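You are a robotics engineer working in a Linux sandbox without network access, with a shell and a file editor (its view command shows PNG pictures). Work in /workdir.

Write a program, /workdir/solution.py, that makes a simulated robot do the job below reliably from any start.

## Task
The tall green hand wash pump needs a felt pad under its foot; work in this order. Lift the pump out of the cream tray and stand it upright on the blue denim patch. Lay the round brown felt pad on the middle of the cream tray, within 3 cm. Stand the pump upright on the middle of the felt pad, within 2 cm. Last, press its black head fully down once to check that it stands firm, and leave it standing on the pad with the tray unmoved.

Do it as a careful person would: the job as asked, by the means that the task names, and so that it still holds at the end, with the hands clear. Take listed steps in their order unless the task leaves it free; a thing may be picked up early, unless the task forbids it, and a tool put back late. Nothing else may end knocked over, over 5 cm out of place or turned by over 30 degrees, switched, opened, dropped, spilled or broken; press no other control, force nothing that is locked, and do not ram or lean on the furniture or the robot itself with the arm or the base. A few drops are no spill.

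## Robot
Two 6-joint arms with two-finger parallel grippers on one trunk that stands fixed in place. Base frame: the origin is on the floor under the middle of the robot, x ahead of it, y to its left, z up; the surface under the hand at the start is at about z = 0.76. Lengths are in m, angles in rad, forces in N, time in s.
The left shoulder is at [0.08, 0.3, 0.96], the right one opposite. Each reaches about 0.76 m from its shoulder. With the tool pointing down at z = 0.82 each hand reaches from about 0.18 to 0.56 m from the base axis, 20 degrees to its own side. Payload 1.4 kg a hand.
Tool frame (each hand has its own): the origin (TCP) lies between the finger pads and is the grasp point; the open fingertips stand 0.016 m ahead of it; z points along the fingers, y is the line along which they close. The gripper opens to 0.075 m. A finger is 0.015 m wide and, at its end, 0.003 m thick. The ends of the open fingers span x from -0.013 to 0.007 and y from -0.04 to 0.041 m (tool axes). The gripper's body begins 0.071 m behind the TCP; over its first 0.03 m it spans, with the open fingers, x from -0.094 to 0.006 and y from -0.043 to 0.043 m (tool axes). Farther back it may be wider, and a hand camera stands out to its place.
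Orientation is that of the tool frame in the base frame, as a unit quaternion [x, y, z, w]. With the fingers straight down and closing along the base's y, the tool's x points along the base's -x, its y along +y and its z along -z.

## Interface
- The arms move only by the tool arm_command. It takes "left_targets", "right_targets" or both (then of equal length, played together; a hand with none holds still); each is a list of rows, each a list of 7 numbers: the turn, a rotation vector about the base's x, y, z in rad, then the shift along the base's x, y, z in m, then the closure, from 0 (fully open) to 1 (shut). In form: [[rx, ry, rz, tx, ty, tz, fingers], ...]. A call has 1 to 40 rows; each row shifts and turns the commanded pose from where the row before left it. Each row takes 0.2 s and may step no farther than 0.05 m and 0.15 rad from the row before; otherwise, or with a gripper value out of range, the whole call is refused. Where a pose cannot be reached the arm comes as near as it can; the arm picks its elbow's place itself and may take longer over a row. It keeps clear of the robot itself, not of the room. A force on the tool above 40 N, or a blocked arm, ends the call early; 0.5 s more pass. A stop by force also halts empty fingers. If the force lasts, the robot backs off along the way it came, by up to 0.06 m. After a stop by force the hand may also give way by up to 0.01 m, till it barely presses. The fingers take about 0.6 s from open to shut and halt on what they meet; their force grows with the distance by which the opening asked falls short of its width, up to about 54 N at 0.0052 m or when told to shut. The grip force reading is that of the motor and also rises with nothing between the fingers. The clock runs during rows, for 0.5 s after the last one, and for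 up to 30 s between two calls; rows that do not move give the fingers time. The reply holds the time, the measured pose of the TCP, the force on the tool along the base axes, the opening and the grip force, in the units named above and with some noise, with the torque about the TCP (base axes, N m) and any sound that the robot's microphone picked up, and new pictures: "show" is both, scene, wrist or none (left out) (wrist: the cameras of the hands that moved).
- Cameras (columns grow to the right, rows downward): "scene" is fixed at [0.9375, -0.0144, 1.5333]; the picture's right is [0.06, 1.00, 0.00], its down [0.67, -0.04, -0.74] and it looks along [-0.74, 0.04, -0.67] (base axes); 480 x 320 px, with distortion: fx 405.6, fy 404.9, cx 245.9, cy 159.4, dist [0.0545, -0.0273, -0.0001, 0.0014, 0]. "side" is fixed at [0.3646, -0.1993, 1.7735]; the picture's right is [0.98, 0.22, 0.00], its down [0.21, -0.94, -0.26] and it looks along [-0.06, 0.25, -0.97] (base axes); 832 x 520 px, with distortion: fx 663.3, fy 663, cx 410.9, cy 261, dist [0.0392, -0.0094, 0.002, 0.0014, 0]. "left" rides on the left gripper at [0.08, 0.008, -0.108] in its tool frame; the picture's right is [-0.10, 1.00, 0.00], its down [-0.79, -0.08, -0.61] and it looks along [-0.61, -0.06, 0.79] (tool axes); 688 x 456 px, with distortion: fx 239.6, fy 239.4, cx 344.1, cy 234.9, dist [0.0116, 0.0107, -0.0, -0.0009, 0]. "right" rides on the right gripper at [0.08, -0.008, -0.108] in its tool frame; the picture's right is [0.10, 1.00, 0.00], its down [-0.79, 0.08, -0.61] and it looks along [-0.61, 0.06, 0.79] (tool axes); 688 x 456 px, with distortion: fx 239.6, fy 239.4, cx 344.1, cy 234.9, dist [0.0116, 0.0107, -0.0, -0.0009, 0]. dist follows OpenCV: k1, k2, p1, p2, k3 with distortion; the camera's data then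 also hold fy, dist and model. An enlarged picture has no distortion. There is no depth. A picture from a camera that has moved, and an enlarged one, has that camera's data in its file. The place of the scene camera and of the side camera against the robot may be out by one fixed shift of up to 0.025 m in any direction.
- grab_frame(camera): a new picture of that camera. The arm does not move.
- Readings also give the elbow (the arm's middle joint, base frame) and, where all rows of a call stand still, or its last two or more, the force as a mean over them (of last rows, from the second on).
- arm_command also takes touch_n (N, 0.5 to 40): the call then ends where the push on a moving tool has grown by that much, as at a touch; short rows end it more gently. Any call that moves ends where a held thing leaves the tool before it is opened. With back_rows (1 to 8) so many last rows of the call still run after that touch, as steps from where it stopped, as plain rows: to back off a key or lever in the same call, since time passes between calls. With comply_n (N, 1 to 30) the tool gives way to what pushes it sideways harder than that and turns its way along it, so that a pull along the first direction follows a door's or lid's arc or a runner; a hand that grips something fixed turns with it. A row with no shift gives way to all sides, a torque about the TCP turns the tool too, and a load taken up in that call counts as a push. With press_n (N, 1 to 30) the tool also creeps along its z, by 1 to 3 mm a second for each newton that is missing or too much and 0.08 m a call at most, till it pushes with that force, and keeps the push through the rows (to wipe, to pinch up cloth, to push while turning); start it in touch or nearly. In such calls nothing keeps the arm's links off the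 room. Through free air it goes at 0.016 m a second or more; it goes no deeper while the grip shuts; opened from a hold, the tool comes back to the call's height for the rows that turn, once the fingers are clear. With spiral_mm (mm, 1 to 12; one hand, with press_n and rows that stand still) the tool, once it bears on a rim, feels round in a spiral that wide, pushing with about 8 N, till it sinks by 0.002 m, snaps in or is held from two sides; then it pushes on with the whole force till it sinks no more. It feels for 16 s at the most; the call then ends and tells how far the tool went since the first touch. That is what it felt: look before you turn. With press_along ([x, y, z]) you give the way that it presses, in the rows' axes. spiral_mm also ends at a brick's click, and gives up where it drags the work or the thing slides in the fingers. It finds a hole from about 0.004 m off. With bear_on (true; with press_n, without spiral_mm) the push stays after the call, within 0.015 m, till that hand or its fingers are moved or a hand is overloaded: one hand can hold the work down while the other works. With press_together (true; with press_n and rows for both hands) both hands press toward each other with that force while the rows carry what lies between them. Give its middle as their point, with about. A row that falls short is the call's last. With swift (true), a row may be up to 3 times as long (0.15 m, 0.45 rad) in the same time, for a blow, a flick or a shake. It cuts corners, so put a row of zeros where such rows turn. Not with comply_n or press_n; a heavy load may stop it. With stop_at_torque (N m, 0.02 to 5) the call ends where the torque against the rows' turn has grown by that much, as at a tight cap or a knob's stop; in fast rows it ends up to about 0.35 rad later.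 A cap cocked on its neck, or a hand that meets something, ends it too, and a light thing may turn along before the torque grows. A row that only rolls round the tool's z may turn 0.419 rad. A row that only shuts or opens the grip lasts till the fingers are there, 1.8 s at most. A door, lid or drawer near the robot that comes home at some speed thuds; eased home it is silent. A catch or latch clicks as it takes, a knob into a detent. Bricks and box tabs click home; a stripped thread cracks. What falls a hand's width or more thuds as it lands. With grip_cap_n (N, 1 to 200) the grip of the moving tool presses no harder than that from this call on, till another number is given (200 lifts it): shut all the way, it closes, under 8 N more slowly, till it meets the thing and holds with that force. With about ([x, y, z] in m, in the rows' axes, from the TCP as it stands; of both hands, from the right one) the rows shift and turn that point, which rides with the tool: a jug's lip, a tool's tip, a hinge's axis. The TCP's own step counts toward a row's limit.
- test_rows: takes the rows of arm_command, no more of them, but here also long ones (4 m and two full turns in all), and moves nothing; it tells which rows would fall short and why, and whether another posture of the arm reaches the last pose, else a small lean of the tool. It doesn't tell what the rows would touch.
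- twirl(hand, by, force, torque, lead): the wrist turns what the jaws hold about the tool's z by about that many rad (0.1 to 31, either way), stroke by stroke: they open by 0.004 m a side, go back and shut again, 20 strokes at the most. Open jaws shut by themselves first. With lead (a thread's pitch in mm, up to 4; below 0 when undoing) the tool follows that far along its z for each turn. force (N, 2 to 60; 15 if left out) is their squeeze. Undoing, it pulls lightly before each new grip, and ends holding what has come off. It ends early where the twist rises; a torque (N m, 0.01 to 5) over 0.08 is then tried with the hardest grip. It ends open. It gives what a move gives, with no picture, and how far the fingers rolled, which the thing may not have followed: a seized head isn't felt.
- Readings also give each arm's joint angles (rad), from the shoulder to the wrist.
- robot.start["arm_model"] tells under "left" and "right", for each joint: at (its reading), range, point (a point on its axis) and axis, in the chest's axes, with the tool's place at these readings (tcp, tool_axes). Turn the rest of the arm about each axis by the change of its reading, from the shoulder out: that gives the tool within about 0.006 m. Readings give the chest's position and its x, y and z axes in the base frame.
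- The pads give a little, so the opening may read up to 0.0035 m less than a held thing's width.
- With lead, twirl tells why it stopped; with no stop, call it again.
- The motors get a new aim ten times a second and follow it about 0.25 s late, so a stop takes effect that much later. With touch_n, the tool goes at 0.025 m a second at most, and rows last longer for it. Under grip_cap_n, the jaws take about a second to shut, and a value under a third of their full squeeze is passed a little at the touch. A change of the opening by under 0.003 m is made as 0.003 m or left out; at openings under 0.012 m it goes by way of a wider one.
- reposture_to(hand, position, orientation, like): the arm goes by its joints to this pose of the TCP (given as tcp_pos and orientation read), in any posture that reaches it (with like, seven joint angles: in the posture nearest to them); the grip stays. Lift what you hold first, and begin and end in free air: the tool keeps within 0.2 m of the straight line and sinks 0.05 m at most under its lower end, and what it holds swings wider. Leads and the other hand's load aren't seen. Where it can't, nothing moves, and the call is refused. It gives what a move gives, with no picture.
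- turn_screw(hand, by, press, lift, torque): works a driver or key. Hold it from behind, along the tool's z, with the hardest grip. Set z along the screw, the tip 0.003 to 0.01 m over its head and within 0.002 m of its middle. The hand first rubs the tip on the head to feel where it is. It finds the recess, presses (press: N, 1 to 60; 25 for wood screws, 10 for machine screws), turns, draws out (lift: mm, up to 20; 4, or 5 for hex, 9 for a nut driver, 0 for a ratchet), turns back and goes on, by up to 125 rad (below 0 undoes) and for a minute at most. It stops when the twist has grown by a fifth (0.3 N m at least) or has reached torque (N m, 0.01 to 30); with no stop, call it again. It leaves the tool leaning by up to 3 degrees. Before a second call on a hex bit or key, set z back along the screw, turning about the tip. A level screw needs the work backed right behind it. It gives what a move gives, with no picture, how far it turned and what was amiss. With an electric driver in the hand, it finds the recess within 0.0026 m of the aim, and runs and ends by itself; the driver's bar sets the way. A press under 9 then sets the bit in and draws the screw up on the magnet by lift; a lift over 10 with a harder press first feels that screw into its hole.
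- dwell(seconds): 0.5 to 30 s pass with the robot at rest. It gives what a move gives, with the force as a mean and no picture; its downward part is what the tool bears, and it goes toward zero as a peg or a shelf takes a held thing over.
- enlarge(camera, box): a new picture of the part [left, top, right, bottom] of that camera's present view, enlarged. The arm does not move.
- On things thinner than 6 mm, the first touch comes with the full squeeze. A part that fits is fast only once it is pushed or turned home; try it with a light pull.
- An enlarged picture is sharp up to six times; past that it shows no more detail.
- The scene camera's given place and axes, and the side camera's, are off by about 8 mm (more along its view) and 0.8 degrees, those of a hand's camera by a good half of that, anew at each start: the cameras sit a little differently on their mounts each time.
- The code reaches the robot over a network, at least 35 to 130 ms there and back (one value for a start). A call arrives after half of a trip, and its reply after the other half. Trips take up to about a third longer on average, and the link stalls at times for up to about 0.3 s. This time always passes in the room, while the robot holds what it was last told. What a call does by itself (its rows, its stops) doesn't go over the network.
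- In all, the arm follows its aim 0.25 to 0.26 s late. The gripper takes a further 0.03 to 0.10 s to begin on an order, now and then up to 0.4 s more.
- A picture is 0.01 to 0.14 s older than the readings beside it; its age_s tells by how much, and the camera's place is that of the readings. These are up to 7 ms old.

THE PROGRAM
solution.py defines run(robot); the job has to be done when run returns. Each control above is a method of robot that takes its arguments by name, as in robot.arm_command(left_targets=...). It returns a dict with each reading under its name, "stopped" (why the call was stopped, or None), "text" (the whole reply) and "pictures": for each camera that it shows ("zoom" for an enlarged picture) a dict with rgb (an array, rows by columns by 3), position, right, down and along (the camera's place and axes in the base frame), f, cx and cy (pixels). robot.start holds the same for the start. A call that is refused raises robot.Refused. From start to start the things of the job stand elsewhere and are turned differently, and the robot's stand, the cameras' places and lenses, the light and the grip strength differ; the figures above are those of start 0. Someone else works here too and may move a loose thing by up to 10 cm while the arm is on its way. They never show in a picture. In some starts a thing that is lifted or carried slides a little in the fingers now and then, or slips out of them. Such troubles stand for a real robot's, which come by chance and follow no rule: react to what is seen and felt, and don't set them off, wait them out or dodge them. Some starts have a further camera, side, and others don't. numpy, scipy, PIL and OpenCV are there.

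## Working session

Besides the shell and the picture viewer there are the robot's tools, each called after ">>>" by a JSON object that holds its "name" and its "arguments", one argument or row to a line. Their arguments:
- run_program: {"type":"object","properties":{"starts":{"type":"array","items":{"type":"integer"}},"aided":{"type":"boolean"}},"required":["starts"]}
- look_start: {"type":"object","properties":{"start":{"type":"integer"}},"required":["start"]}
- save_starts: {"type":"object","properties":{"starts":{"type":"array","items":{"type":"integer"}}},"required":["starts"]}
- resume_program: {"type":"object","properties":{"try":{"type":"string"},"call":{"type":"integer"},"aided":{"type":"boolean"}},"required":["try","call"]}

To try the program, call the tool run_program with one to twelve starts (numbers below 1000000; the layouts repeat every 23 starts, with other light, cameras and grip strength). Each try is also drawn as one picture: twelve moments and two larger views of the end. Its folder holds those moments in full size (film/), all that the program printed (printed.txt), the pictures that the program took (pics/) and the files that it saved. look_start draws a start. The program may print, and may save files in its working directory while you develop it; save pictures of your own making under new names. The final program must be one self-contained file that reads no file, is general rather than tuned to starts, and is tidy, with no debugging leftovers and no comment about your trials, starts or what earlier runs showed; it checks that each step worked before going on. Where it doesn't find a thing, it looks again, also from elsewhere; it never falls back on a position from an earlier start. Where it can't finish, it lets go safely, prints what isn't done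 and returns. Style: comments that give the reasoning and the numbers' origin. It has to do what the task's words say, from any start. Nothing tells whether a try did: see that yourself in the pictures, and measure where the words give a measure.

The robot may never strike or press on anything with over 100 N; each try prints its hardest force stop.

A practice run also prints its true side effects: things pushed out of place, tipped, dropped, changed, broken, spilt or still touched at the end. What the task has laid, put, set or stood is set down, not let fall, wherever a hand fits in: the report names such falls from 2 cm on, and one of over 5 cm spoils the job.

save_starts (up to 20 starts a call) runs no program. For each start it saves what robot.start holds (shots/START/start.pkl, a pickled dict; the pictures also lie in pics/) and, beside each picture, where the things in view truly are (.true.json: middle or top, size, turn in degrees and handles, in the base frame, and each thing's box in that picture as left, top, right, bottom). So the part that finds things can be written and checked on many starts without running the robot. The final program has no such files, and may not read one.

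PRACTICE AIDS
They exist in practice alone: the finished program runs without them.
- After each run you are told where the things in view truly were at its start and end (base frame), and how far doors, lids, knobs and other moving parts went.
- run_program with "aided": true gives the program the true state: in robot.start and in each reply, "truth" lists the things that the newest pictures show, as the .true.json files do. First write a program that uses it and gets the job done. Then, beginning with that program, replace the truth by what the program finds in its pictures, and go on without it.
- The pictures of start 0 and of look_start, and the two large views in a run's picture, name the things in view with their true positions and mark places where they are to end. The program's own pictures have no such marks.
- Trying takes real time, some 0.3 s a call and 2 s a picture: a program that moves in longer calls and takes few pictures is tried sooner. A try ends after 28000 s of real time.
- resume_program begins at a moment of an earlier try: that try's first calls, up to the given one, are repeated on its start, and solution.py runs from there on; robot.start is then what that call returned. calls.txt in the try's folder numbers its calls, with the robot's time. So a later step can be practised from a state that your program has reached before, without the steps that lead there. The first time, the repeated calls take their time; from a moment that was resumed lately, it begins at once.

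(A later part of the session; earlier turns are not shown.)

```bash
cd /workdir && ls && cat build.sh && wc -l src/*.py && cat src/d_job.py
```

```text
build.sh
dev
pics
runs
shots
solution.py
src
src_v1
src_v2
src_v3
src_v4
src_v5
src_v6
start0
#!/bin/bash
cd /workdir
python3 - "$@" <<'P'
import sys
parts=[open(f'src/{f}.py').read().rstrip('\n') for f in ('a_core','b_arm','c_vision','d_job')]
s='\n\n\n'.join(parts)+'\n'
if 'final' not in sys.argv: s+=open('dev/hook.py').read()
open('solution.py','w').write(s);compile(s,'solution.py','exec');print(s.count('\n'),'lines')
P
  118 src/a_core.py
  185 src/b_arm.py
  403 src/c_vision.py
  568 src/d_job.py
 1274 total
# Spots at which each camera looks in turn while searching; together they cover the work area.
LOOKOUTS = {"left": np.array([[0.48, 0.05, TABLE], [0.48, 0.28, TABLE], [0.45, -0.15, TABLE]]),
            "right": np.array([[0.48, 0.02, TABLE], [0.48, -0.22, TABLE], [0.45, 0.15, TABLE]])}
TIP = np.array([0.003, 0.0, 0.016])         # the fingers' leading corner, in the tool's axes
HOLD_HEIGHT = 0.105                         # high on the bottle's straight part, so that it hangs
PUMP_WEIGHT = 2.7                           # N, from the arm's sag with the pump in hand
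CARRY_HEIGHT = TABLE + Tray.RIM + 0.018     # the foot just clears the rim, so a slip ends low
PAD_DRAG = 0.0016                           # foot and pad slide this far ahead as the wrist is unloaded
STROKE = 0.013                              # the head's travel: the bare stem's length
STROKE_FORCE = 12.5                         # N that its spring takes at the bottom, by the arm's bending
STEEP = np.radians(8)                       # at this lean the fingers fit between a tray wall and the pad's middle
CRAMPED = Pad.RADIUS + 0.013                # nearer to a wall than this, the pad leaves no room for a finger
SETBACKS = 12                               # so many may happen before the job is given up


def apart(a, b):
    """Level distance."""
    return np.linalg.norm((a - b)[:2])


class Job:
    """The steps of the job, and what is known of the things meanwhile."""

    def __init__(self, robot):
        self.left, self.right = Arm(robot, "left"), Arm(robot, "right")
        for arm in (self.left, self.right):
            arm.mount_error = mount_error(View(arm, robot.start["pictures"][arm.side]))
        # Until a thing has been seen, its place only says where to look first.
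        middle, side = LOOKOUTS["left"][:2]
        self.pump, self.tray = Pump(middle + Tray.FLOOR * UP), Tray(middle)
        self.pad = Pad(side, self.tray)
        self.denim = None
        self.between = np.zeros(3)      # a place as the left arm has it, less as the right arm has it
        self.at_tray = {}               # for each arm, the view that calibrated it at the tray
        self.held = None                # while the pump is held: its foot and axes in the tool's axes
        self.lean = None                # the right hand's lean for this hold
        self.collar = None              # where the collar shows while the pump hasn't slid
        self.stood_at = None            # the pump on the pad, as the waiting right camera has it
        self.pressed = False

    # ---- Seeing

    def look(self, arm, *things, anywhere=False):
        """Take a picture and find the things afresh; the view if all of them show, else None."""
        view, found = arm.view(), []
        for thing in things:
            # Someone may have moved it by 0.1 m.
            area = WORK_AREA if anywhere else (thing.pos[:2] - 0.12, thing.pos[:2] + 0.12)
            if locate(view, thing, *area, found):
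                found.append(thing)
        if found:
            arm.adopt(view)
        return view if len(found) == len(things) else None

    def watch(self, arm, point, back=0.2, lean=np.radians(35)):
        """Hold the camera so that it sees a point aslant: outlines seen from above are ambiguous."""
        yaw = arm.bearing(point)
        for distance in back + np.array([0, -0.04, 0.04, -0.08, 0.08, 0.12, 0.16]):
            pos = np.r_[(point - distance * heading(yaw))[:2], OVERHEAD - 0.015]
            axes = tool_axes(yaw, lean)
            if arm.spare(pos, axes) > 0.05:
                break
        if np.linalg.norm(pos - arm.pos) > 0.02:
            arm.travel(pos, axes, self.pump.pos)

    def watch_tray(self):
        """Bring the left camera back to its view of the tray: the same posture has the same errors."""
        self.left.adopt(self.at_tray["left"])
        self.watch(self.left, self.tray.pos)

    def look_around(self, arm, *things):
        """Look from where the hand is, then from other places, until all the things show."""
        view = self.look(arm, *things)
        for spot in (things[0].pos, *LOOKOUTS[arm.side]):
            if view:
                break
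            self.watch(arm, spot, 0.17)
            view = self.look(arm, *things, anywhere=True)
        return view

    def find(self, arm, *things):
        view = self.look_around(arm, *things)
        if not view:
            names = (type(thing).__name__.lower() for thing in things)
            raise Setback("can't see the " + " and the ".join(names))
        return view

    def find_patch(self):
        """Have the left camera find the denim patch, from far enough back to leave the right hand room."""
        beside = self.tray.pos + [0, -0.3, 0]
        for spot, back in ((self.denim, 0.36), (self.denim, 0.3), (self.tray.pos, 0.24), (beside, 0.36)):
            if spot is not None:
                self.watch(self.left, spot, back)
                denim = find_denim(self.left.view())
                if denim is not None:
                    self.denim = denim
                    return
        raise Setback("can't see the denim patch")

    def survey(self):
        """Find the things, and relate the two arms by way of the tray."""
        self.watch(self.left, LOOKOUTS["left"][0], 0.23)
        self.look(self.left, self.pump, self.tray, self.pad, anywhere=True)
        self.watch(self.left, self.tray.pos)
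        self.at_tray["left"] = self.find(self.left, self.pump, self.tray)
        self.denim = find_denim(self.at_tray["left"])
        if self.denim is None:
            self.find_patch()
        tray = copy.copy(self.tray)
        self.watch(self.right, self.pump.pos, 0.16)
        self.find(self.right, self.pump, tray)
        self.between = (self.tray.pos - tray.pos) * [1, 1, 0]

    # ---- Moving the pump (right hand)

    def facing(self, point, back, lean):
        """The right hand's pose this far short of a point; drawn back, it may lean less to stay in reach."""
        yaw = self.right.bearing(point)
        for less in np.radians([0, 10, 20, 30] if back else [0]):
            pose = point - back * heading(yaw), tool_axes(yaw, lean - less)
            if self.right.spare(*pose) > 0:
                break
        return pose

    def grasp_pump(self, goal):
        """Take the bottle from the side, looking again at each stage of the approach."""
        arm = self.right
        self.find(arm, self.pump)
        # About 60 degrees keeps the gripper's body off the head and its camera off the table.
        self.lean = max(np.radians([60, 70, 50]), key=lambda lean: min(0.1, *(
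            arm.spare(*self.facing(place + HOLD_HEIGHT * UP, 0, lean)) for place in (self.pump.pos, goal))))
        for back, rise in ((0.11, 0.03), (0.055, 0.0), (0.0, 0.0)):
            aimed = self.pump.pos
            pose = self.facing(aimed + (HOLD_HEIGHT + rise) * UP, back, self.lean)
            if rise:
                arm.travel(*pose, aimed)
            else:
                arm.go(*pose, 0.003 + back / 20)
            view = self.look(arm, self.pump)
            if not view or apart(self.pump.pos, aimed) > 0.008 + back / 5:
                raise Setback("the pump isn't where it was")
        arm.go(*self.facing(self.pump.pos + HOLD_HEIGHT * UP, 0, self.lean), 0.003)
        self.take_hold()
        if self.tray.inside(self.pump.pos + self.between) > 0:
            # The pump comes back to this spot, so this is the place to relate the two arms exactly.
            self.spy()
            self.at_tray["right"] = view

    def take_hold(self):
        self.right.shut(40)     # many times the pump's weight, so that it doesn't swing in the fingers
        tcp, tool = self.right.pose
        self.held, self.collar = ((self.pump.pos - tcp) @ tool, tool.T), None
        self.see_in_hand()

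    def holds_pump(self):
        return self.held is not None and abs(self.right.width - 2 * Pump.RADIUS) < 0.005

    def held_pump(self):
        tcp, tool = self.right.pose
        return Pump(tcp + tool @ self.held[0], tool @ self.held[1])

    def see_in_hand(self):
        """Check the hold, and follow the pump if it has slid down in the fingers."""
        if not self.holds_pump():
            raise Setback("the pump isn't in the fingers")
        shift = self.held_pump().collar_shift(self.right.view())
        if shift is not None:
            self.collar = shift if self.collar is None else max(self.collar, shift)     # it can't slide up
            foot, axes = self.held
            self.held = foot + (shift - self.collar) * axes[:, 2], axes

    def spy(self):
        """The held pump as the left camera sees it, while it stands on something.

        The holding hand's camera sees neither the foot nor what is under it.
        """
        felt = self.held_pump()
        self.watch_tray()
        pump = HeldPump(np.r_[(felt.pos + self.between)[:2], self.pump.pos[2]], felt.axes, HeldPump.STANDING)
        if not locate(self.left.view(), pump, pump.pos[:2] - 0.04, pump.pos[:2] + 0.04, calibrate=False):
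            raise Setback("the left camera can't see the held pump")
        self.between = (pump.pos - felt.pos) * [1, 1, 0]
        self.held = self.held[0], self.right.pose[1].T @ pump.axes
        return pump

    def holding_pose(self, foot):
        """The right hand's pose that has the held pump upright with its foot here."""
        axes = tool_axes(self.right.bearing(foot), self.lean)
        axes = turn(np.cross(axes @ self.held[1][:, 2], UP)) @ axes
        return foot - axes @ self.held[0], axes

    def carry(self, place=None):
        """Bring the pump at carrying height over a place that the left camera has seen, or just lift it."""
        foot = self.held_pump().pos if place is None else place - self.between
        self.right.go(*self.holding_pose(np.r_[foot[:2], CARRY_HEIGHT]), 0.004, 0.015, PUMP_WEIGHT)
        self.see_in_hand()

    def set_down(self, place, within=0.005):
        """Lower the pump onto a place that the left camera has seen, until that bears its weight."""
        arm, foot = self.right, place - self.between
        if self.held_pump().pos[2] > foot[2] + 0.018:
            arm.go(*self.holding_pose(foot + 0.018 * UP), 0.003, 0.012)
            self.see_in_hand()
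        for _ in range(6):      # friction leaves each move about 0.002 m off, so try till one is close
            arm.move(*self.holding_pose(foot + 0.006 * UP), 0.01)
            if apart(self.held_pump().pos, foot) < within:
                break
        pos, axes = arm.pose
        if not arm.touch_down(pos + (foot - self.held_pump().pos)[2] * UP, axes, PUMP_WEIGHT, 0.03):
            raise Setback("the pump met nothing to stand on")
        self.pump = Pump(np.r_[self.held_pump().pos[:2], foot[2]])

    def loosen(self):
        """Open in stages, so that the bent wrist can't flick the pump as it springs back."""
        self.held = None
        for gap in (0.004, 0.004, 0.009):
            self.right.open_to(2 * Pump.RADIUS + gap)
        self.right.open_to(Arm.WIDEST)

    def withdraw(self):
        arm, pos = self.right, self.right.pos
        arm.go(*self.facing(pos + 0.005 * UP, 0.055, self.lean), 0.01, 0.015)
        arm.go(*self.facing(pos + 0.03 * UP, 0.11, self.lean))

    def pump_to_denim(self):
        self.grasp_pump(self.denim)
        self.carry()
        for _ in range(3):      # follow the patch if it has been moved meanwhile
            aimed = self.denim
            self.carry(aimed)
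            self.find_patch()
            if apart(self.denim, aimed) < 0.015:
                break
        self.set_down(self.denim)
        self.loosen()
        self.withdraw()
        # Denim has to show all round the near half of the foot, which the pump itself doesn't hide.
        view = self.find(self.right, self.pump)
        ring = self.pump.pos + 0.032 * heading(self.right.bearing(self.pump.pos) + np.linspace(1.4, 4.9, 16))
        if view.denim_at(ring).sum() < 0.7 * view.shows(view.project(ring)).sum():
            raise Setback("the pump isn't on the denim patch")

    def leans(self, arm, pump):
        """Whether a camera sees the pump lean across its sight: keeled over, it leans by 4 degrees or more."""
        view = arm.view()
        pump.slack = np.array([0.004, 0.004, 0.001, 0.1, 0.1, 0.1])
        sight = pump.pos + HOLD_HEIGHT * UP - view.eye
        # Between the open fingers its top can go 0.014 m either way.
        fit(view, [pump], reaches=np.geomspace(0.018 * view.focal[0] / np.linalg.norm(sight), 2, 7))
        return not pump.seen(view) or abs(pump.axes[:, 2] @ unit(np.cross(UP, sight))) > np.radians(2.5)

    def centre_pump(self, top):
        """Set the held pump on the pad's top and open the fingers; returns where that top has got to.

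        The pad is soft and narrower than the foot.  From about 0.006 m off its
        middle the pump keels over, and if it is let go tilted it rocks over.
        """
        arm = self.right
        for allowed in (0.0025, 0.003, 0.003, 0.004):
            top = top + PAD_DRAG * heading(arm.bearing(top))
            self.set_down(top, 0.001)
            pump = self.spy()
            if apart(pump.pos, top) < allowed and apart(pump.axes[:, 2], UP) < np.radians(1.2):
                break
            arm.lift_off(0.004, PUMP_WEIGHT)
        else:
            raise Setback("the pump keeps missing the middle of the pad")
        self.loosen()
        # Check while the fingers are still round it and can take it again.
        if self.leans(self.left, pump) or self.leans(arm, Pump(self.pump.pos)):
            arm.go(*self.facing(self.pump.pos + HOLD_HEIGHT * pump.axes[:, 2], 0, self.lean), 0.003, 0.01)
            self.take_hold()
            self.spy()
            raise Setback("the pump leans on the pad")
        return top

    def pump_to_pad(self):
        arm = self.right
        self.grasp_pump(self.tray.pos)
        self.carry()
        if "right" in self.at_tray:
            arm.adopt(self.at_tray["right"])
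        # Look at the pad at the last moment, with the pump waiting beside it and not hiding it.
        self.carry(self.tray.pos + self.tray.axes @ [0, -0.06, 0])
        if not self.pad_near_middle(0.022):
            raise Undone("the pad has left the middle of the tray")
        self.carry(self.pad.pos)
        top = self.centre_pump(np.r_[self.pad.pos[:2], TABLE + Tray.FLOOR + Pad.HEIGHT])
        self.withdraw()
        view, pump, pad = self.left.view(), Pump(top), copy.copy(self.pad)
        if not locate(view, pump, top[:2] - 0.05, top[:2] + 0.05, calibrate=False):
            raise Setback("the pump isn't standing upright on the pad")
        # The foot has to be where it was set, and to hide the pad.
        if apart(pump.pos, top) > 0.007 or locate(view, pad, top[:2] - 0.12, top[:2] + 0.12, calibrate=False):
            raise Setback("the pump isn't on the middle of the pad")
        self.watch(arm, self.pump.pos)
        self.find(arm, self.pump)
        self.stood_at, self.pump = self.pump.pos, pump

    def pump_has_stayed(self):
        """The right camera doesn't move once the pump is on the pad, so it shows even a small shift."""
        pump = Pump(self.stood_at)
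        return self.look(self.right, pump) and apart(pump.pos, self.stood_at) < 0.007

    # ---- Laying the pad (left hand)

    def tip_pose(self, place, lean, twist=0.0):
        """The left hand's pose with its fingertips at a place, headed twist off the arm's own way."""
        axes = tool_axes(self.left.bearing(place) + twist, lean)
        return place - axes @ TIP, axes

    def tray_leans(self):
        """The leans with which the left hand reaches the tray's middle.

        Some lean lets the camera see the fingers' goal; past 45 degrees it would meet the table.
        """
        leans, above = np.radians([25, 35, 45]), self.tray.pos + 0.06 * UP
        return [lean for lean in leans if self.left.spare(*self.tip_pose(above, lean)) > 0.1] or leans[-1:]

    def find_pad(self):
        arm = self.left
        self.watch(arm, self.pad.pos, 0.12)
        view = self.look_around(arm, self.pad, self.tray)
        if not view:    # only a steep look shows a pad that lies close behind a wall of the tray
            self.watch(arm, self.tray.pos, 0.02, STEEP)
            view = self.find(arm, self.pad, self.tray)
        self.pad.pos[2] = TABLE + Tray.FLOOR * (self.tray.inside(self.pad.pos) > 0)
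        return view

    def roomiest(self, view, place):
        """The lean and twist with which the left hand, as wide as it is, has most room at the pad."""
        arm, in_tray, choices = self.left, self.tray.inside(place) > 0, []
        others = clutter(view, place, 0.16)
        others = others[(self.tray.inside(others) < -0.04) & (np.linalg.norm(others - place, axis=1) > 0.025)]
        for lean in (STEEP, *self.tray_leans()) if in_tray else self.tray_leans():
            for twist in np.radians(np.arange(-100, 101, 20)):
                pos, axes = self.tip_pose(place, lean, twist)
                if min(arm.spare(pos, axes), arm.spare(pos + 0.07 * UP, axes)) < 0.05:
                    continue
                skin = pos + Fingers.skin(arm.width) @ axes.T
                height = skin[:, 2] - TABLE
                # Below the rim, all of the hand has to stay on the pad's side of the wall.
                across = self.tray.inside(skin) * (1 if in_tray else -1)
                room = np.hypot(np.maximum(across, 0), np.maximum(height - Tray.RIM, 0)).min()
                if len(others):     # their height doesn't show, so take 0.06 m for it
                    across = np.linalg.norm((skin[:, None] - others)[..., :2], axis=-1).min(1)
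                    room = min(room, np.hypot(across, np.maximum(height - 0.06, 0)).min())
                # 0.018 m of room is ample; given that, take the plainest pose, untwisted and leaning 0.4 rad.
                if room > 0:
                    choices.append((min(room, 0.018) - 0.003 * abs(twist) - 0.01 * abs(lean - 0.4), lean, twist))
        if not choices:
            raise Setback("the fingers can't get at the pad")
        return max(choices)[1:]

    def reach_pad(self, view, offset, force):
        """Rest the fingertips at this offset from the pad, looking on the way; returns lean and twist."""
        arm = self.left
        lean, twist = self.roomiest(view, self.pad.pos + offset)
        may_hide = self.tray.inside(self.pad.pos) > -CRAMPED    # behind a wall; the earlier look then has to do
        for rise in (0.07, 0.018):
            aimed = self.pad.pos
            arm.travel(*self.tip_pose(aimed + offset + rise * UP, lean, twist), self.pump.pos, 0.002 + rise / 25)
            if not (self.look(arm, self.pad) or may_hide) or apart(self.pad.pos, aimed) > 0.004 + rise / 5:
                raise Setback("the pad isn't where it was")
        # The pad is thinner than the arm is exact, so the fingers feel their way down.
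        if not arm.touch_down(*self.tip_pose(self.pad.pos + offset, lean, twist), force):
            raise Setback("the fingers didn't reach the pad")
        return lean, twist

    def draw_pad_clear(self, view):
        """Slide the pad away from a wall of the tray under the shut fingertips, whose rubber holds it best."""
        arm, around = self.left, self.pad.pos + 0.01 * np.array([np.eye(3), -np.eye(3)])
        ahead, behind = np.abs(self.tray.inside(around))
        away = unit(ahead - behind)
        # In the tray, go no farther than a finger needs: the light tray may come along part of the way.
        distance = 0.018 if self.tray.inside(self.pad.pos) > 0 else 0.035
        arm.shut(10)
        self.reach_pad(view, 0.005 * away + Pad.HEIGHT * UP, 1.0)
        pos, axes = arm.pose
        arm.move(pos + distance * away, axes, 0.008)
        arm.lift_off(0.003)
        arm.go(arm.pos + 0.05 * UP, axes, 0.01, 0.015)
        arm.open_to(Arm.WIDEST)

    def holds_pad(self):
        # The opening reads about 0.002 m less than what is held.
        return self.left.closure == 1 and abs(self.left.width - 2 * Pad.RADIUS + 0.002) < 0.005

    def pad_near_middle(self, within):
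        self.watch_tray()
        view = self.look_around(self.left, self.pad, self.tray)
        if not view or apart(self.pad.pos, self.tray.pos) > within:
            return False
        self.at_tray["left"] = view
        return True

    def leave_pad(self, pos, axes, below=0.015):
        """Set the pad down; open just off the surface, as fingers that bear on the tray would drag it."""
        arm = self.left
        arm.touch_down(pos, axes, 1.0, below)
        arm.lift_off(0.0025)
        arm.open_to(2 * Pad.RADIUS + 0.008)
        arm.go(arm.pos + 0.05 * UP, arm.pose[1], 0.01, 0.015)
        arm.open_to(Arm.WIDEST)

    def carry_pad(self, place, lean, twist=0.0, height=Tray.RIM + 0.013):
        if not self.holds_pad():
            raise Setback("the pad isn't in the fingers")
        self.left.go(*self.tip_pose(np.r_[place[:2], TABLE + height], lean, twist), 0.0035, 0.02)

    def pick_pad(self):
        """Pinch the pad by its edge and lift it over the rim's height; returns the hand's lean."""
        arm, view = self.left, self.find_pad()
        if abs(self.tray.inside(self.pad.pos)) < CRAMPED:
            self.draw_pad_clear(view)
            view = self.find_pad()
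        arm.open_to(2 * Pad.RADIUS + 0.016)
        lean, twist = self.reach_pad(view, 0, 1.5)
        arm.lift_off(0.0003, steps=2)   # more would wind the arm up till it jumps above the pad
        arm.shut(10)    # gently, as felt squashes
        self.carry_pad(self.pad.pos, lean, twist)
        return lean

    def lay_pad(self):
        lean = self.pick_pad()
        for _ in range(3):      # follow the tray if it has been moved meanwhile
            aimed, lean = self.tray.pos, max(lean, min(self.tray_leans()))
            self.carry_pad(aimed, lean)
            # From so close only a part of the tray shows: enough to tell a move, but not the exact place.
            tray = copy.copy(self.tray)
            seen = locate(self.left.view(), tray, aimed[:2] - 0.12, aimed[:2] + 0.12)
            if not seen or apart(tray.pos, aimed) > 0.025:
                self.watch_tray()
                self.find(self.left, self.tray)
            if apart(self.tray.pos, aimed) < 0.025:
                break
        self.pad.pos = np.r_[self.tray.pos[:2], TABLE + Tray.FLOOR]
        self.carry_pad(self.pad.pos, lean)
        self.carry_pad(self.pad.pos, lean, height=Tray.FLOOR + 0.016)
        self.leave_pad(*self.tip_pose(self.pad.pos, lean))
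        if not self.pad_near_middle(0.018):     # 0.03 is allowed; the rest is for the camera's error
            raise Setback("the pad isn't on the middle of the tray")

    # ---- Pressing the head (left hand)

    def tip_depth(self, pump):
        """How far the left fingertips are below the top of the unpressed head, as their camera sees it.

        The pump is followed from picture to picture, with a short reach, so
        that the dark gap under the pressed head can't pass for its neck.
        """
        view = self.left.view()
        fit(view, [pump], reaches=(7, 5, 3, 2, 2))
        return Pump.TOP - (view.tcp + view.tool @ TIP - pump.pos) @ pump.axes[:, 2]

    def touch_head(self):
        """Rest the shut fingers on the middle of the head; returns the TCP's place there."""
        arm = self.left
        for lean in np.radians([35, 40, 45, 50, 60]):   # the steeper the hand, the stiffer it presses
            if arm.spare(*self.tip_pose(self.pump.pos + (Pump.TOP + 0.03) * UP, lean)) > 0.15:
                break
        arm.shut(30)
        for back, rise in ((0.06, 0.03), (0.0, 0.016), (0.0, 0.008)):
            if not self.pump_has_stayed():
                raise Undone("the pump has left the pad")
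            aimed = self.pump.pos
            above = aimed + (Pump.TOP + rise) * UP - back * heading(arm.bearing(aimed))
            arm.go(*self.tip_pose(above, lean), 0.003 + back / 20, 0.02)
            if not self.look(arm, self.pump) or apart(self.pump.pos, aimed) > 0.012:
                raise Setback("the pump isn't where it was")
        for rise in (0.004, 0.0):
            pos, axes = self.tip_pose(self.pump.pos + (Pump.TOP + rise) * UP, lean)
            arm.move(pos, axes, 0.01)
        return pos

    def press_head(self):
        """One stroke, by load instead of by distance, with the fingertips kept over the pump's axis.

        Under the force that the stroke takes, the arm bends by several
        centimetres, much of it sideways, which would tip the pump off the pad.
        """
        arm, touch = self.left, self.touch_head()
        pump = Pump(self.pump.pos, slack=(0.004, 0.004, 0.004, 0.02, 0.02, 0.02))
        depths, sink, bottomed = [], 0.001, False
        for load in np.linspace(0, min(arm.hardest_push(), 17), 13)[1:]:
            before, axes = arm.pose
            arm.move(np.r_[touch[:2], before[2] - sink], axes, 0.01, -load)
            sink = np.clip(before[2] - arm.pos[2], 0.0005, 0.003)
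            depths.append(self.tip_depth(pump))
            self.pressed = self.pressed or depths[-1] > STROKE / 3
            # Fully down: past the spring's force, about a stroke deep, and no deeper for the last 3 N.
            bottomed = load > STROKE_FORCE and depths[-1] > STROKE - 0.003 and depths[-1] - depths[-3] < 0.001
            if bottomed or depths[-1] > 2 * STROKE:     # as deep as that, the fingers have slid off
                break
        for _ in range(15):
            load = max(load - 3, 0)
            arm.move(np.r_[touch[:2], arm.pos[2] + 0.0035], arm.pose[1], 0.012, -load)
            if load == 0 and arm.pos[2] > touch[2] + 0.007:
                break
        arm.go(touch + 0.025 * UP, arm.pose[1], 0.005, 0.012)
        self.watch_tray()
        if not bottomed and not STROKE - 0.0015 < depths[-1] < STROKE + 0.003:
            raise Setback("the head didn't go fully down")

    def check_end(self):
        if not self.pump_has_stayed():
            raise Setback("the pump didn't stay on the middle of the pad")
        before = self.tray.pos      # as seen before the pump came back
        self.find(self.left, self.pump, self.tray)
        if apart(self.tray.pos, before) > 0.015:    # the camera has it to about 0.008
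            raise Setback("the tray has shifted")

    # ---- After a setback

    def free_left(self):
        """Set down the pad if it is held, where it lay or was to lie, and lift the fingers clear."""
        arm = self.left
        if self.holds_pad():
            self.carry_pad(self.pad.pos, np.arccos(-arm.pose[1][2, 2]))
            self.leave_pad(*arm.pose, 0.06)
        pos, axes = arm.pose
        arm.go(pos + np.clip(OVERHEAD - pos[2], 0, 0.06) * UP, axes, 0.01, 0.025, load=0)
        arm.open_to(Arm.WIDEST)

    def free_right(self):
        """Stand the pump on the denim if it is held, and let go of whatever else the fingers have."""
        if self.holds_pump():
            self.carry()
            self.carry(self.denim)
            self.set_down(self.denim)
        elif self.held is not None:     # it has slipped out, and is to be looked for under the hand
            self.pump = Pump(np.r_[self.held_pump().pos[:2], self.pump.pos[2]])
        if self.right.closure > 0:
            self.loosen()
            self.withdraw()

    def free_hands(self):
        for free in (self.free_left, self.free_right):
            for _ in range(3):
                try:
                    free()
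                    break
                except Setback as setback:
                    print(f"While letting go: {setback}.")


def run(robot):
    job = Job(robot)
    steps = [(job.survey, "find the things"),
             (job.pump_to_denim, "stand the pump on the denim patch"),
             (job.lay_pad, "lay the pad on the middle of the tray"),
             (job.pump_to_pad, "stand the pump on the middle of the pad"),
             (job.press_head, "press the pump's head fully down"),
             (job.check_end, "leave the pump on the pad with the tray unmoved")]
    done = setbacks = 0
    while done < len(steps):
        try:
            steps[done][0]()
            done += 1
        except Setback as setback:
            print(f"Setback: {setback}.")
            job.free_hands()
            done -= isinstance(setback, Undone)
            setbacks += 1
            if job.pressed or setbacks > SETBACKS:      # the head is pressed only once
                print("Not done:", "; ".join(what for _, what in steps[done:]) + ".")
                return
    print("Finished.")
```

```bash
cd /workdir && cat src/a_core.py src/b_arm.py
```

```text
"""Put the felt pad under the hand wash pump, then try the pump on it.

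The right hand moves the pump; the left hand lays the pad and presses the head.

The arms read some degrees off and the fixed cameras up to 0.025 m, while the
pump has to stand within about a centimetre of the pad's middle.  So the work
is steered by the hands' own cameras.  Outlines of the things are fitted to
each picture, which gives their places and, since they rest level on the table,
the errors of the arm's joints as well.  The arms are also soft and their force
reading is mostly friction, so a touch is told from the tool's not following,
and forces are set by leading the joints by load over stiffness.

Lengths are in m, angles in rad, forces in N; the things' sizes are measured ones.
"""

import copy

import cv2
import numpy as np
from scipy.linalg import block_diag
from scipy.spatial.transform import Rotation

UP = np.array([0.0, 0.0, 1.0])
TABLE = 0.76
WORK_AREA = np.array([0.29, -0.42]), np.array([0.70, 0.48])     # the part of the table that the hands reach
OVERHEAD = TABLE + 0.225     # a TCP this high has fingers and camera above the standing pump


class Setback(Exception):
    """A step has gone wrong; with the hands free again it can be tried anew."""


class Undone(Setback):
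    """What the step before achieved no longer holds, so the job goes back to that one."""


# Colour cues: weights on log(R, G, B), only ever compared across an edge, which
# cancels exposure and colour cast.  Then the step that counts as a full edge
# (about half of what the thing shows against wood) and how much the edge counts.
GREEN = np.array([-1.0, 1.5, -0.5, 0.15, 1.0])
PALE = np.array([-1.0, 0.0, 1.0, 0.10, 1.0])
CREAM = np.array([-0.4, 0.0, 1.0, 0.10, 1.0])
BRIGHT = np.array([0.33, 0.33, 0.33, 0.12, 1.0])
ABOVE_BLACK = np.array([0.33, 0.33, 0.33, 0.6, 1.0])    # green against the collar steps by 0.6 or more
DARK = np.array([-0.33, -0.33, -0.33, 0.25, 1.0])
FAINT = np.array([1, 1, 1, 1, 0.3])     # factor for an edge that doesn't show from everywhere


def unit(v):
    return v / (np.linalg.norm(v, axis=-1, keepdims=True) + 1e-12)


def turn(rotvec):
    return cv2.Rodrigues(np.asarray(rotvec, float))[0]


def turn_between(start, end):
    return Rotation.from_matrix(end @ start.T).as_rotvec()


def heading(angle):
    """Level unit vector(s) at this angle from the base's x."""
    return np.stack([np.cos(angle), np.sin(angle), np.zeros_like(angle)], -1)


def tool_axes(yaw, lean):
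    """Fingers down, then leant toward the heading yaw; the jaws stay level."""
    return turn([0, 0, yaw]) @ turn([0, np.pi - lean, 0])


class Chain:
    """An arm's kinematics, from the model that the robot gives at the start."""

    JOINTS = [0, 1, 3, 4, 5, 6]     # of the seven readings, the third never moves

    def __init__(self, start, side):
        model, chest = start["arm_model"][side], np.array(start["chest position"])
        self.at = np.array(model["at"])[self.JOINTS]
        self.points = np.array(model["point"])[self.JOINTS] + chest
        self.axes = unit(np.array(model["axis"])[self.JOINTS])
        self.limits = np.array(model["range"])[self.JOINTS]
        self.tcp = np.array(model["tcp"]) + chest
        self.tool = Rotation.from_matrix(np.array(model["tool_axes"]).T).as_matrix()

    def forward(self, joints):
        """TCP, tool axes and the Jacobian (shift rows, then turn rows)."""
        frame, origin, axes, points = np.eye(3), np.zeros(3), [], []
        for axis, point, angle in zip(self.axes, self.points, joints - self.at):
            axes.append(frame @ axis)
            points.append(frame @ point + origin)
            frame = frame @ turn(axis * angle)
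            origin = points[-1] - frame @ point
        tcp = frame @ self.tcp + origin
        jacobian = np.vstack([np.cross(axes, tcp - np.array(points)).T, np.array(axes).T])
        return tcp, frame @ self.tool, jacobian

    def inverse(self, pos, axes, joints):
        """Joint angles near the given ones that reach the pose."""
        for _ in range(40):
            tcp, tool, jacobian = self.forward(joints)
            miss = np.r_[pos - tcp, turn_between(tool, axes)]
            if np.abs(miss).max() < 1e-6:
                break
            step = np.linalg.solve(jacobian.T @ jacobian + 1e-5 * np.eye(6), jacobian.T @ miss)
            joints = joints + step * min(1.0, 0.3 / np.abs(step).max())
        return joints

    def spare(self, joints):
        """How far (rad) the arm is from its nearest joint limit or an end of the elbow's use."""
        straight, folded = 0.6, 2.9     # past these the arm is at full stretch or meets itself
        return min((joints - self.limits[:, 0]).min(), (self.limits[:, 1] - joints).min(),
                   joints[2] - straight, folded - joints[2])

    def shifted(self, joints, pos, axes, change):
        """Where a pose reached at these joint angles goes when they change."""
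        pos0, axes0, _ = self.forward(joints)
        pos1, axes1, _ = self.forward(joints + change)
        return pos + pos1 - pos0, axes1 @ axes0.T @ axes
class Arm:
    """One arm: what it reads, how that differs from the truth, and how to place it exactly."""

    WIDEST = 0.075
    # Motor torque (N m) per radian that a joint lags its command, from the force and joint readings.
    STIFFNESS = np.array([80, 80, 80, 10, 10, 10])
    # Friction holds each joint at least this far (rad) behind its command.
    PLAY = np.array([0.003, 0.007, 0.007, 0.006, 0.004, 0.004])
    # The tool truly lies 2 to 6 degrees from its reading, mostly owing to the wrist joints.
    UNCALIBRATED = np.diag(np.radians([1, 1, 1, 3, 3, 3]) ** 2)

    def __init__(self, robot, side):
        self.robot, self.side, self.chain = robot, side, Chain(robot.start, side)
        self.closure = 0.0
        self.load = 0.0                     # upward force (N) that the tool is told to exert
        self.play = np.zeros(6)             # +1 or -1: the way each joint last moved
        self.mount_error = np.zeros(3)      # true less given place of the camera, in the tool's axes
        self.take_readings(robot.start)
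        self.offset = np.zeros(6)           # true less read joint angles
        self.doubt, self.calibrated_at = self.UNCALIBRATED, self.joints

    def take_readings(self, reply):
        self.joints = np.array(reply[self.side + "_joint angles"])[Chain.JOINTS]
        self.read = (np.array(reply[self.side + "_tcp_pos"]),
                     Rotation.from_quat(reply[self.side + "_orientation"]).as_matrix())
        self.width = reply[self.side + "_width"]

    @property
    def pose(self):
        return self.chain.shifted(self.joints, *self.read, self.offset)

    @property
    def pos(self):
        return self.pose[0]

    def doubt_at(self, joints):
        """Covariance of the offsets; they drift by about half a degree per radian of travel."""
        travel = min(np.abs(joints - self.calibrated_at).max(), 1.0)
        return self.doubt + np.eye(6) * (0.001 ** 2 + (0.01 * travel) ** 2)

    def adopt(self, view):
        self.offset, self.doubt, self.calibrated_at = view.offset, view.doubt, view.joints

    def view(self):
        return View(self, self.robot.grab_frame(camera=self.side)["pictures"][self.side])

    def bearing(self, point):
        """Heading from the shoulder to a point: along it the arm reaches farthest."""
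        x, y, _ = point - self.chain.points[0]
        return np.arctan2(y, x)

    def spare(self, pos, axes):
        """Room (rad) that the joints have left at a pose; negative if it is out of reach."""
        joints = self.chain.inverse(pos, axes, self.joints + self.offset)
        reached = np.linalg.norm(self.chain.forward(joints)[0] - pos) < 0.001
        return self.chain.spare(joints - self.offset) if reached else -1.0

    def send(self, steps, **options):
        """Play rows; False if they fell short of a pose that is out of reach."""
        rows = [[*map(float, step), float(self.closure)] for step in steps]
        try:
            reply = self.robot.arm_command(**{self.side + "_targets": rows}, **options)
        except self.robot.Refused as refusal:
            raise Setback(f"the {self.side} arm refused a move: {refusal}") from refusal
        self.take_readings(reply)
        if reply["stopped"]:
            self.load = 0.0     # a stop sets the command back to where the tool is
            raise Setback(f"the {self.side} arm was stopped: {reply['stopped']}")
        return not any("out of reach" in key for key in reply)

    def open_to(self, width):
        self.closure = 1 - width / self.WIDEST
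        self.send(np.zeros((2, 6)))

    def shut(self, force):
        self.closure = 1.0
        self.send(np.zeros((4, 6)), grip_cap_n=force)

    def lead(self, joints):
        """How far (rad) the command has to be ahead of these joint angles to hold them."""
        return self.chain.forward(joints)[2][2] * self.load / self.STIFFNESS + self.PLAY * self.play

    def give(self):
        """Shift (m) and turn (rad) of the tool for each newton that pushes it up."""
        jacobian = self.chain.forward(self.joints)[2]
        return jacobian @ (jacobian[2] / self.STIFFNESS)

    def hardest_push(self):
        """The most (N) that it can push down here: with the tool 0.4 rad off its command it counts as blocked."""
        return 0.36 / np.linalg.norm(self.give()[3:])

    def rows_to(self, pos, axes, pace, load):
        """Rows for one straight, eased move to a true pose, at most pace metres each.

        Rows shift the command, not the tool, so whatever else the command
        leads by is kept, and repeating a move removes what error is left.
        """
        true = self.joints + self.offset
        (now, now_axes), (model, model_axes, _) = self.pose, self.chain.forward(true)
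        change = self.chain.inverse(pos + model - now, axes @ now_axes.T @ model_axes, true) - true
        start, start_axes = self.chain.shifted(self.joints, *self.read, self.lead(self.joints))
        # A joint that reverses must first cross its play.
        arriving = np.linalg.lstsq(self.chain.forward(true + change)[2],
                                   np.r_[pos - now, turn_between(now_axes, axes)], rcond=None)[0]
        self.play = np.where(np.abs(change) > 0.0015, np.sign(arriving), self.play)
        self.load = load
        end, end_axes = self.chain.shifted(self.joints, *self.read, change + self.lead(self.joints + change))
        swing, shift = turn_between(start_axes, end_axes), end - start
        count = min(38, 1 + int(1.5 * max(np.linalg.norm(shift), np.linalg.norm(swing) / 3.5) / pace))
        time = np.linspace(0, 1, count + 1)
        shares = np.r_[np.diff(time * time * (3 - 2 * time)), 0]
        return np.outer(shares, np.r_[swing, shift])

    def move(self, pos, axes, pace=0.035, load=None):
        """One move; if it runs into something, the arm goes back to where it came from."""
        start, start_load = self.pose, self.load
        try:
            return self.send(self.rows_to(pos, axes, pace, start_load if load is None else load))
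        except Setback as stop:
            if "held thing" not in str(stop):
                self.send(self.rows_to(*start, pace, start_load))
            raise

    def go(self, pos, axes, within=0.008, pace=0.035, load=None):
        """Move to a true pose and correct until the tool is within this distance of it."""
        start = self.pose
        for corrections in range(6):
            in_reach = self.move(pos, axes, pace, load)
            now, now_axes = self.pose
            miss = np.linalg.norm(pos - now)
            if not in_reach or (miss < within and np.linalg.norm(turn_between(now_axes, axes)) < 0.01 + 3 * within):
                break
            if corrections and miss > 0.016:    # friction leaves 0.013 at the most
                self.move(*start, pace)
                raise Setback(f"something is in the {self.side} hand's way")

    def travel(self, pos, axes, pump, within=0.008):
        """Go to a pose, by way of overhead if the pump's place is near the straight way.

        Otherwise the hand stays low, clear of whatever overhangs the table.
        """
        now, now_axes = self.pose
        near = np.linalg.norm((np.linspace(now, pos, 10) - pump)[:, :2], axis=1).min() < 0.2
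        if near and np.linalg.norm((pos - now)[:2]) > 0.04:
            if now[2] < OVERHEAD - 0.02:
                self.move(np.r_[now[:2], OVERHEAD], now_axes)
            if pos[2] < OVERHEAD - 0.02:
                self.move(np.r_[pos[:2], OVERHEAD], axes)
        self.go(pos, axes, within)

    def touch_down(self, pos, axes, force, below=0.015):
        """Sink onto what is at pos, or up to this far below it, and rest this force (N) on it.

        False if nothing is there.  The force reading is mostly friction at
        these loads, so the touch shows as a step that the tool doesn't follow.
        From there on only the load is raised, as further steps would bend the
        wrist and shove the thing underneath.  A tool that sinks under the
        load was merely held up by friction.
        """
        step, load, push, sinking = 0.002, self.load, 0.0, True
        self.move(pos + 3 * step * UP, axes, 0.01)
        while sinking or push < force:
            height = self.pos[2]
            if height < pos[2] - below:
                self.load = load
                return False
            if sinking:
                if push == 0:
                    place, axes = self.pose
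                push, self.load = 0.0, load
                self.move(np.r_[place[:2], height - step], axes)
            else:
                push = min(force, 2 * push + step / self.give()[2])
                self.move(*self.pose, load=load - push)
            sinking = height - self.pos[2] > step / 2
        return True

    def lift_off(self, height, load=0.0, steps=8):
        """Take the push off, then go straight up until the tool has truly risen by this much."""
        goal = self.pos[2] + height
        self.move(*self.pose, load=load)
        for _ in range(steps):
            pos, axes = self.pose
            if pos[2] < goal:
                self.move(pos + max(goal - pos[2], 0.001) * UP, axes, 0.01)
```

```bash
cd /workdir && ./build.sh && mkdir -p /tmp/imp && cd /tmp/imp && python3 -c "import runpy; runpy.run_path('/workdir/solution.py')" && cd /workdir && cat dev/place.py dev/hook.py && ls runs | tail -20
```

```text
1396 lines
import re,glob,sys,numpy as np
np.set_printoptions(precision=1,suppress=True,linewidth=200)
num=lambda s:np.array([float(x) for x in re.findall(r'-?\d+\.?\d*',s)])
R=[]
for f in sorted(glob.glob('runs/*/trace.txt')):
    d=f.split('/')[1]
    if not any(d.startswith(a) for a in sys.argv[1:]): continue
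    on=False;pad=None;tr=None;lastspy=None;att=0
    for l in open(f):
        if l.startswith('== pump_to_pad'): on=True;att=0;lastspy=None
        if l.startswith('== press_head'): on=False
        if not on: continue
        m=re.search(r'PIC left foot (\[.*?\]) tilt (\[.*?\])/\d+.*pad (\[.*?\])',l)
        if m: tr=[num(x) for x in m.groups()]
        if 'PIC left' in l and not m: tr=None
        m=re.search(r'locate Pad [\d./]+ (\[.*?\])',l)
        if m and tr: pad=(num(m.group(1)),tr[2])
        m=re.search(r'locate HeldPump [\d./]+ (\[.*?\]) tilt (\[.*?\])',l)
        if m and tr and pad:
            att+=1
            lastspy=dict(d=d,att=att,meas=(num(m.group(1))-pad[0])[:2],true0=(tr[0]-pad[1])[:2],true=(tr[0]-tr[2])[:2],tilt=tr[1],mt=num(m.group(2)),after=None);R.append(lastspy)
        m=re.search(r'locate Pump [\d./]+ (\[.*?\])',l)
        if m and lastspy and lastspy['after'] is None and tr and 'left' and prev_left: lastspy['after']=(tr[0]-tr[2])[:2]; lastspy['mafter']=(num(m.group(1))-pad[0])[:2]
        if 'PIC' in l: prev_left='left' in l
def st(n,a): a=np.array(a); print('%-28s n=%d mean'%(n,len(a)),a.mean(0),'sd',a.std(0),'|.| 50/90/max',np.percentile(np.linalg.norm(a,axis=1),[50,90,100]))
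st('measured miss, 1st',[r['meas'] for r in R if r['att']==1])
if any(r['att']>1 for r in R): st('measured miss, later',[r['meas'] for r in R if r['att']>1])
st('true(before pad)-meas',[r['true0']-r['meas'] for r in R])
st('pad shift',[r['true0']-r['true'] for r in R])
st('true-meas',[r['true']-r['meas'] for r in R])
st('tilt held',[r['tilt'] for r in R]); st('tilt meas',[r['mt'] for r in R])
A=[r for r in R if r['after'] is not None]
st('release shift',[r['after']-r['true'] for r in A]); st('final',[r['after'] for r in A]); st('final-meas after',[r['after']-r['mafter'] for r in A])
print('attempts',np.bincount([r['att'] for r in R]))


# ======== development hooks ========
import pickle as _pk, traceback as _tb, sys as _sys, os as _os
np.set_printoptions(precision=1, suppress=True, linewidth=220)
_L = []; _F = None; _N = [0]; _TR = {}
def _w(*a): print(*a, file=_F); _F.flush()
def _truth(t):
    s = ''
    if 'pump' in t:
        ax = np.array(t['head']['axis']) if 'head' in t else np.array([0, 0, -1.])
        s += 'foot %s tilt %s/%d ' % ((np.array(t['pump']['centre']) + 0.076 * ax) * 1000, (-ax[:2] * 57.3).round() + 0, t['pump']['tilt'])
    if 'head' in t and t['head']['now']: s += 'head %s ' % t['head']['now']
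    for n in ('pad', 'tray', 'denim'):
        if n in t: s += '%s %s ' % (n, (np.array(t[n]['centre'])[:3 if n == 'pad' else 2] * 1000).round().astype(int))
    return s
class _R:
    def __init__(s, r): s.r = r; s.start = r.start; s.Refused = r.Refused; s.n = 0; s.last = r.start; s.tr(r.start)
    def tr(s, r):
        for t in r.get('truth') or []: _TR[t['name']] = t
    def __getattr__(s, name):
        def f(**k):
            r = getattr(s.r, name)(**k); s.n += 1; _N[0] = s.n; s.tr(r)
            if 'time' in r: s.last = r
            if r.get('stopped'): _w('   !! STOPPED', r['stopped'])
            for key in r:
                if 'sound' in key or 'short' in key or 'hear' in key or 'reach' in key: _w('   !!', key, r[key])
            if name == 'grab_frame':
                tt = [(n, _TR[m]) for n, m in (('pump', 'hand wash pump'), ('pad', 'felt pad'), ('head', 'hand wash pump head'), ('tray', 'guest tray'), ('denim', 'denim patch')) if any(t['name'] == m for t in r.get('truth') or [])]
                _w(s.n, 'PIC', k['camera'], _truth(dict(tt)))
            _L.append((name, k, {a: b for a, b in r.items() if a != 'pictures'}))
            return r
        return f
def _draw(view, things, sc=2):
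    im = np.clip(view.rgb - 12, 0, 255).astype(np.uint8)[..., ::-1].copy()
    im = cv2.resize(im, None, fx=sc, fy=sc, interpolation=cv2.INTER_CUBIC)
    T = lambda a: tuple(np.clip((a + .5) * sc - .5, -99, 9999).round().astype(int).tolist())
    for t in things:
        _, px, n, cues = t.outline(view); o, w = view.edges(px, n, cues, 2); sh = t.visible(view, px)
        for a, oo, ww, s in zip(px, o, w, sh):
            if s: cv2.circle(im, T(a), 1, (255, 0, 0) if ww > 0 and abs(oo) < 1.2 else (0, 0, 255), -1)
    return im
_move = Arm.move
def _move2(s, pos, axes, *a, **k):
    p0 = s.pos; r = _move(s, pos, axes, *a, **k); p, R = s.pose; l = s.robot.last
    _w(_N[0], s.side[0], 'mv', ((pos - p0) * 1000), 'at', p * 1000, 'err', (p - pos) * 1000, np.degrees(turn_between(axes, R)), 'F', np.array(l[s.side + '_contact_force']), 'w %.1f' % (s.width * 1000))
    return r
Arm.move = _move2
_send = Arm.send
def _send2(s, steps, *a, **k):
    r = _send(s, steps, *a, **k)
    if not np.any(steps): _w(_N[0], s.side[0], 'grip', '%.2f' % s.closure, 'w %.1f' % (s.width * 1000), s.robot.last[s.side + '_grip_force'], 'at', s.pos * 1000)
    return r
Arm.send = _send2
_V = []
_vinit = View.__init__
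def _vinit2(s, arm, pic):
    _vinit(s, arm, pic); s.n = _N[0]; s.things = {}; s.tcp0, s.tool0 = s.tcp, s.tool
    s.rec = dict(n=s.n, side=arm.side, pic={**pic, 'rgb': cv2.imencode('.png', np.asarray(pic['rgb']))[1]}, arm={k: copy.deepcopy(v) for k, v in vars(arm).items() if k not in ('robot', 'chain')}, truth=copy.deepcopy(_TR), calls=[])
    _flush(); _V.append(s); _RECS.append(s.rec)
_RECS = []
def _flush():
    while len(_V) > 0:
        v = _V.pop(0); im = _draw(v, list(v.things.values())); cv2.putText(im, '%d %s' % (v.n, v.arm.side), (310, 24), 0, .8, (0, 255, 255), 2)
        cv2.imwrite('v%03d%s.jpg' % (v.n, v.arm.side[0]), im)
View.__init__ = _vinit2
def _desc(t): return '%s %.2f/%d %s tilt %s' % (type(t).__name__, t.support, t.points, t.pos * 1000, np.degrees(t.axes[:2, 2]))
_depth = [0]
_locate = locate
def locate(view, thing, *a, **k):
    view.rec['calls'].append(('locate', type(thing).__name__, {a_: b_ for a_, b_ in vars(thing).items() if a_ != 'tray'}, [x for x in a[:2]], view.offset))
    _depth[0] += 1; p0 = thing.pos.copy()
    try: r = _locate(view, thing, *a, **k)
    finally: _depth[0] -= 1
    if r:
        for t in [thing] + list(a[2] if len(a) > 2 else []): view.things[type(t).__name__] = copy.copy(t)
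    _w('     locate', _desc(thing) if r else type(thing).__name__ + ' NOT FOUND', 'moved', (thing.pos - p0) * 1000, 'dtcp', (view.tcp - view.tcp0) * 1000, np.degrees(turn_between(view.tool0, view.tool)))
    return r
_fit = fit
def fit(view, things, *a, **k):
    p0 = things[0].pos.copy()
    if not _depth[0]: view.rec['calls'].append(('fit', type(things[0]).__name__, dict(vars(things[0])), [], view.offset))
    r = _fit(view, things, *a, **k)
    if not _depth[0]:
        for t in things: view.things[type(t).__name__] = copy.copy(t); _w('     fit', _desc(t), 'moved', (t.pos - p0) * 1000)
    return r
for _n, _f in list(vars(Job).items()):
    if callable(_f) and not _n.startswith('_') and _n not in ('look', 'holding_pose', 'spy', 'see_in_hand', 'facing', 'holds_pump', 'held_pump', 'tip_pose', 'holds_pad', 'tip_depth', 'attempt', 'pump_has_stayed', 'watch') and not isinstance(_f, staticmethod):
        def _mk(n, f):
            def g(*a, **k):
                if n not in getattr(Job, 'QUIET', ()): _w('==', n)
                return f(*a, **k)
            g.__name__ = n
            return g
        setattr(Job, _n, _mk(_n, _f))
def _tell(cls, name, scale=1000):
    f = getattr(cls, name) if cls else globals()[name]
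    def g(*a, **k):
        r = f(*a, **k); _w('   >>', name, None if r is None else np.array(r) * scale); return r
    if cls: setattr(cls, name, g)
    else: globals()[name] = g
_tell(Job, 'tip_depth'); _tell(Job, 'leans', 1); _tell(Pump, 'collar_shift'); _tell(None, 'find_denim'); _tell(Job, 'roomiest', 57.3)
_print = print
_run = run
def run(robot):
    global _F, print
    _F = open('trace.txt', 'w')
    def print(*a, **k):
        if 'file' not in k: _print('   >>', *a, file=_F)
        if 'file' in k or str(a[0])[:1].isupper(): _print(*a, **k)
    r = _R(robot)
    try: _run(r)
    except Exception: _print(_tb.format_exc()[-900:]); _w(_tb.format_exc())
    finally:
        _flush(); _pk.dump(dict(log=_L, views=_RECS, start={k: v for k, v in robot.start.items() if k != 'pictures'}), open('log.pkl', 'wb'))
        _print('calls', r.n, 'pics', len(_RECS), 'time', r.last['time'])
032_start11
032_start16
032_start20
032_start9
033_start20
034_start11
034_start20
034_start3
035_start1
035_start11
035_start14
035_start20
035_start3
035_start8
036_start0
036_start10
036_start13
036_start2
036_start5
036_start6
```

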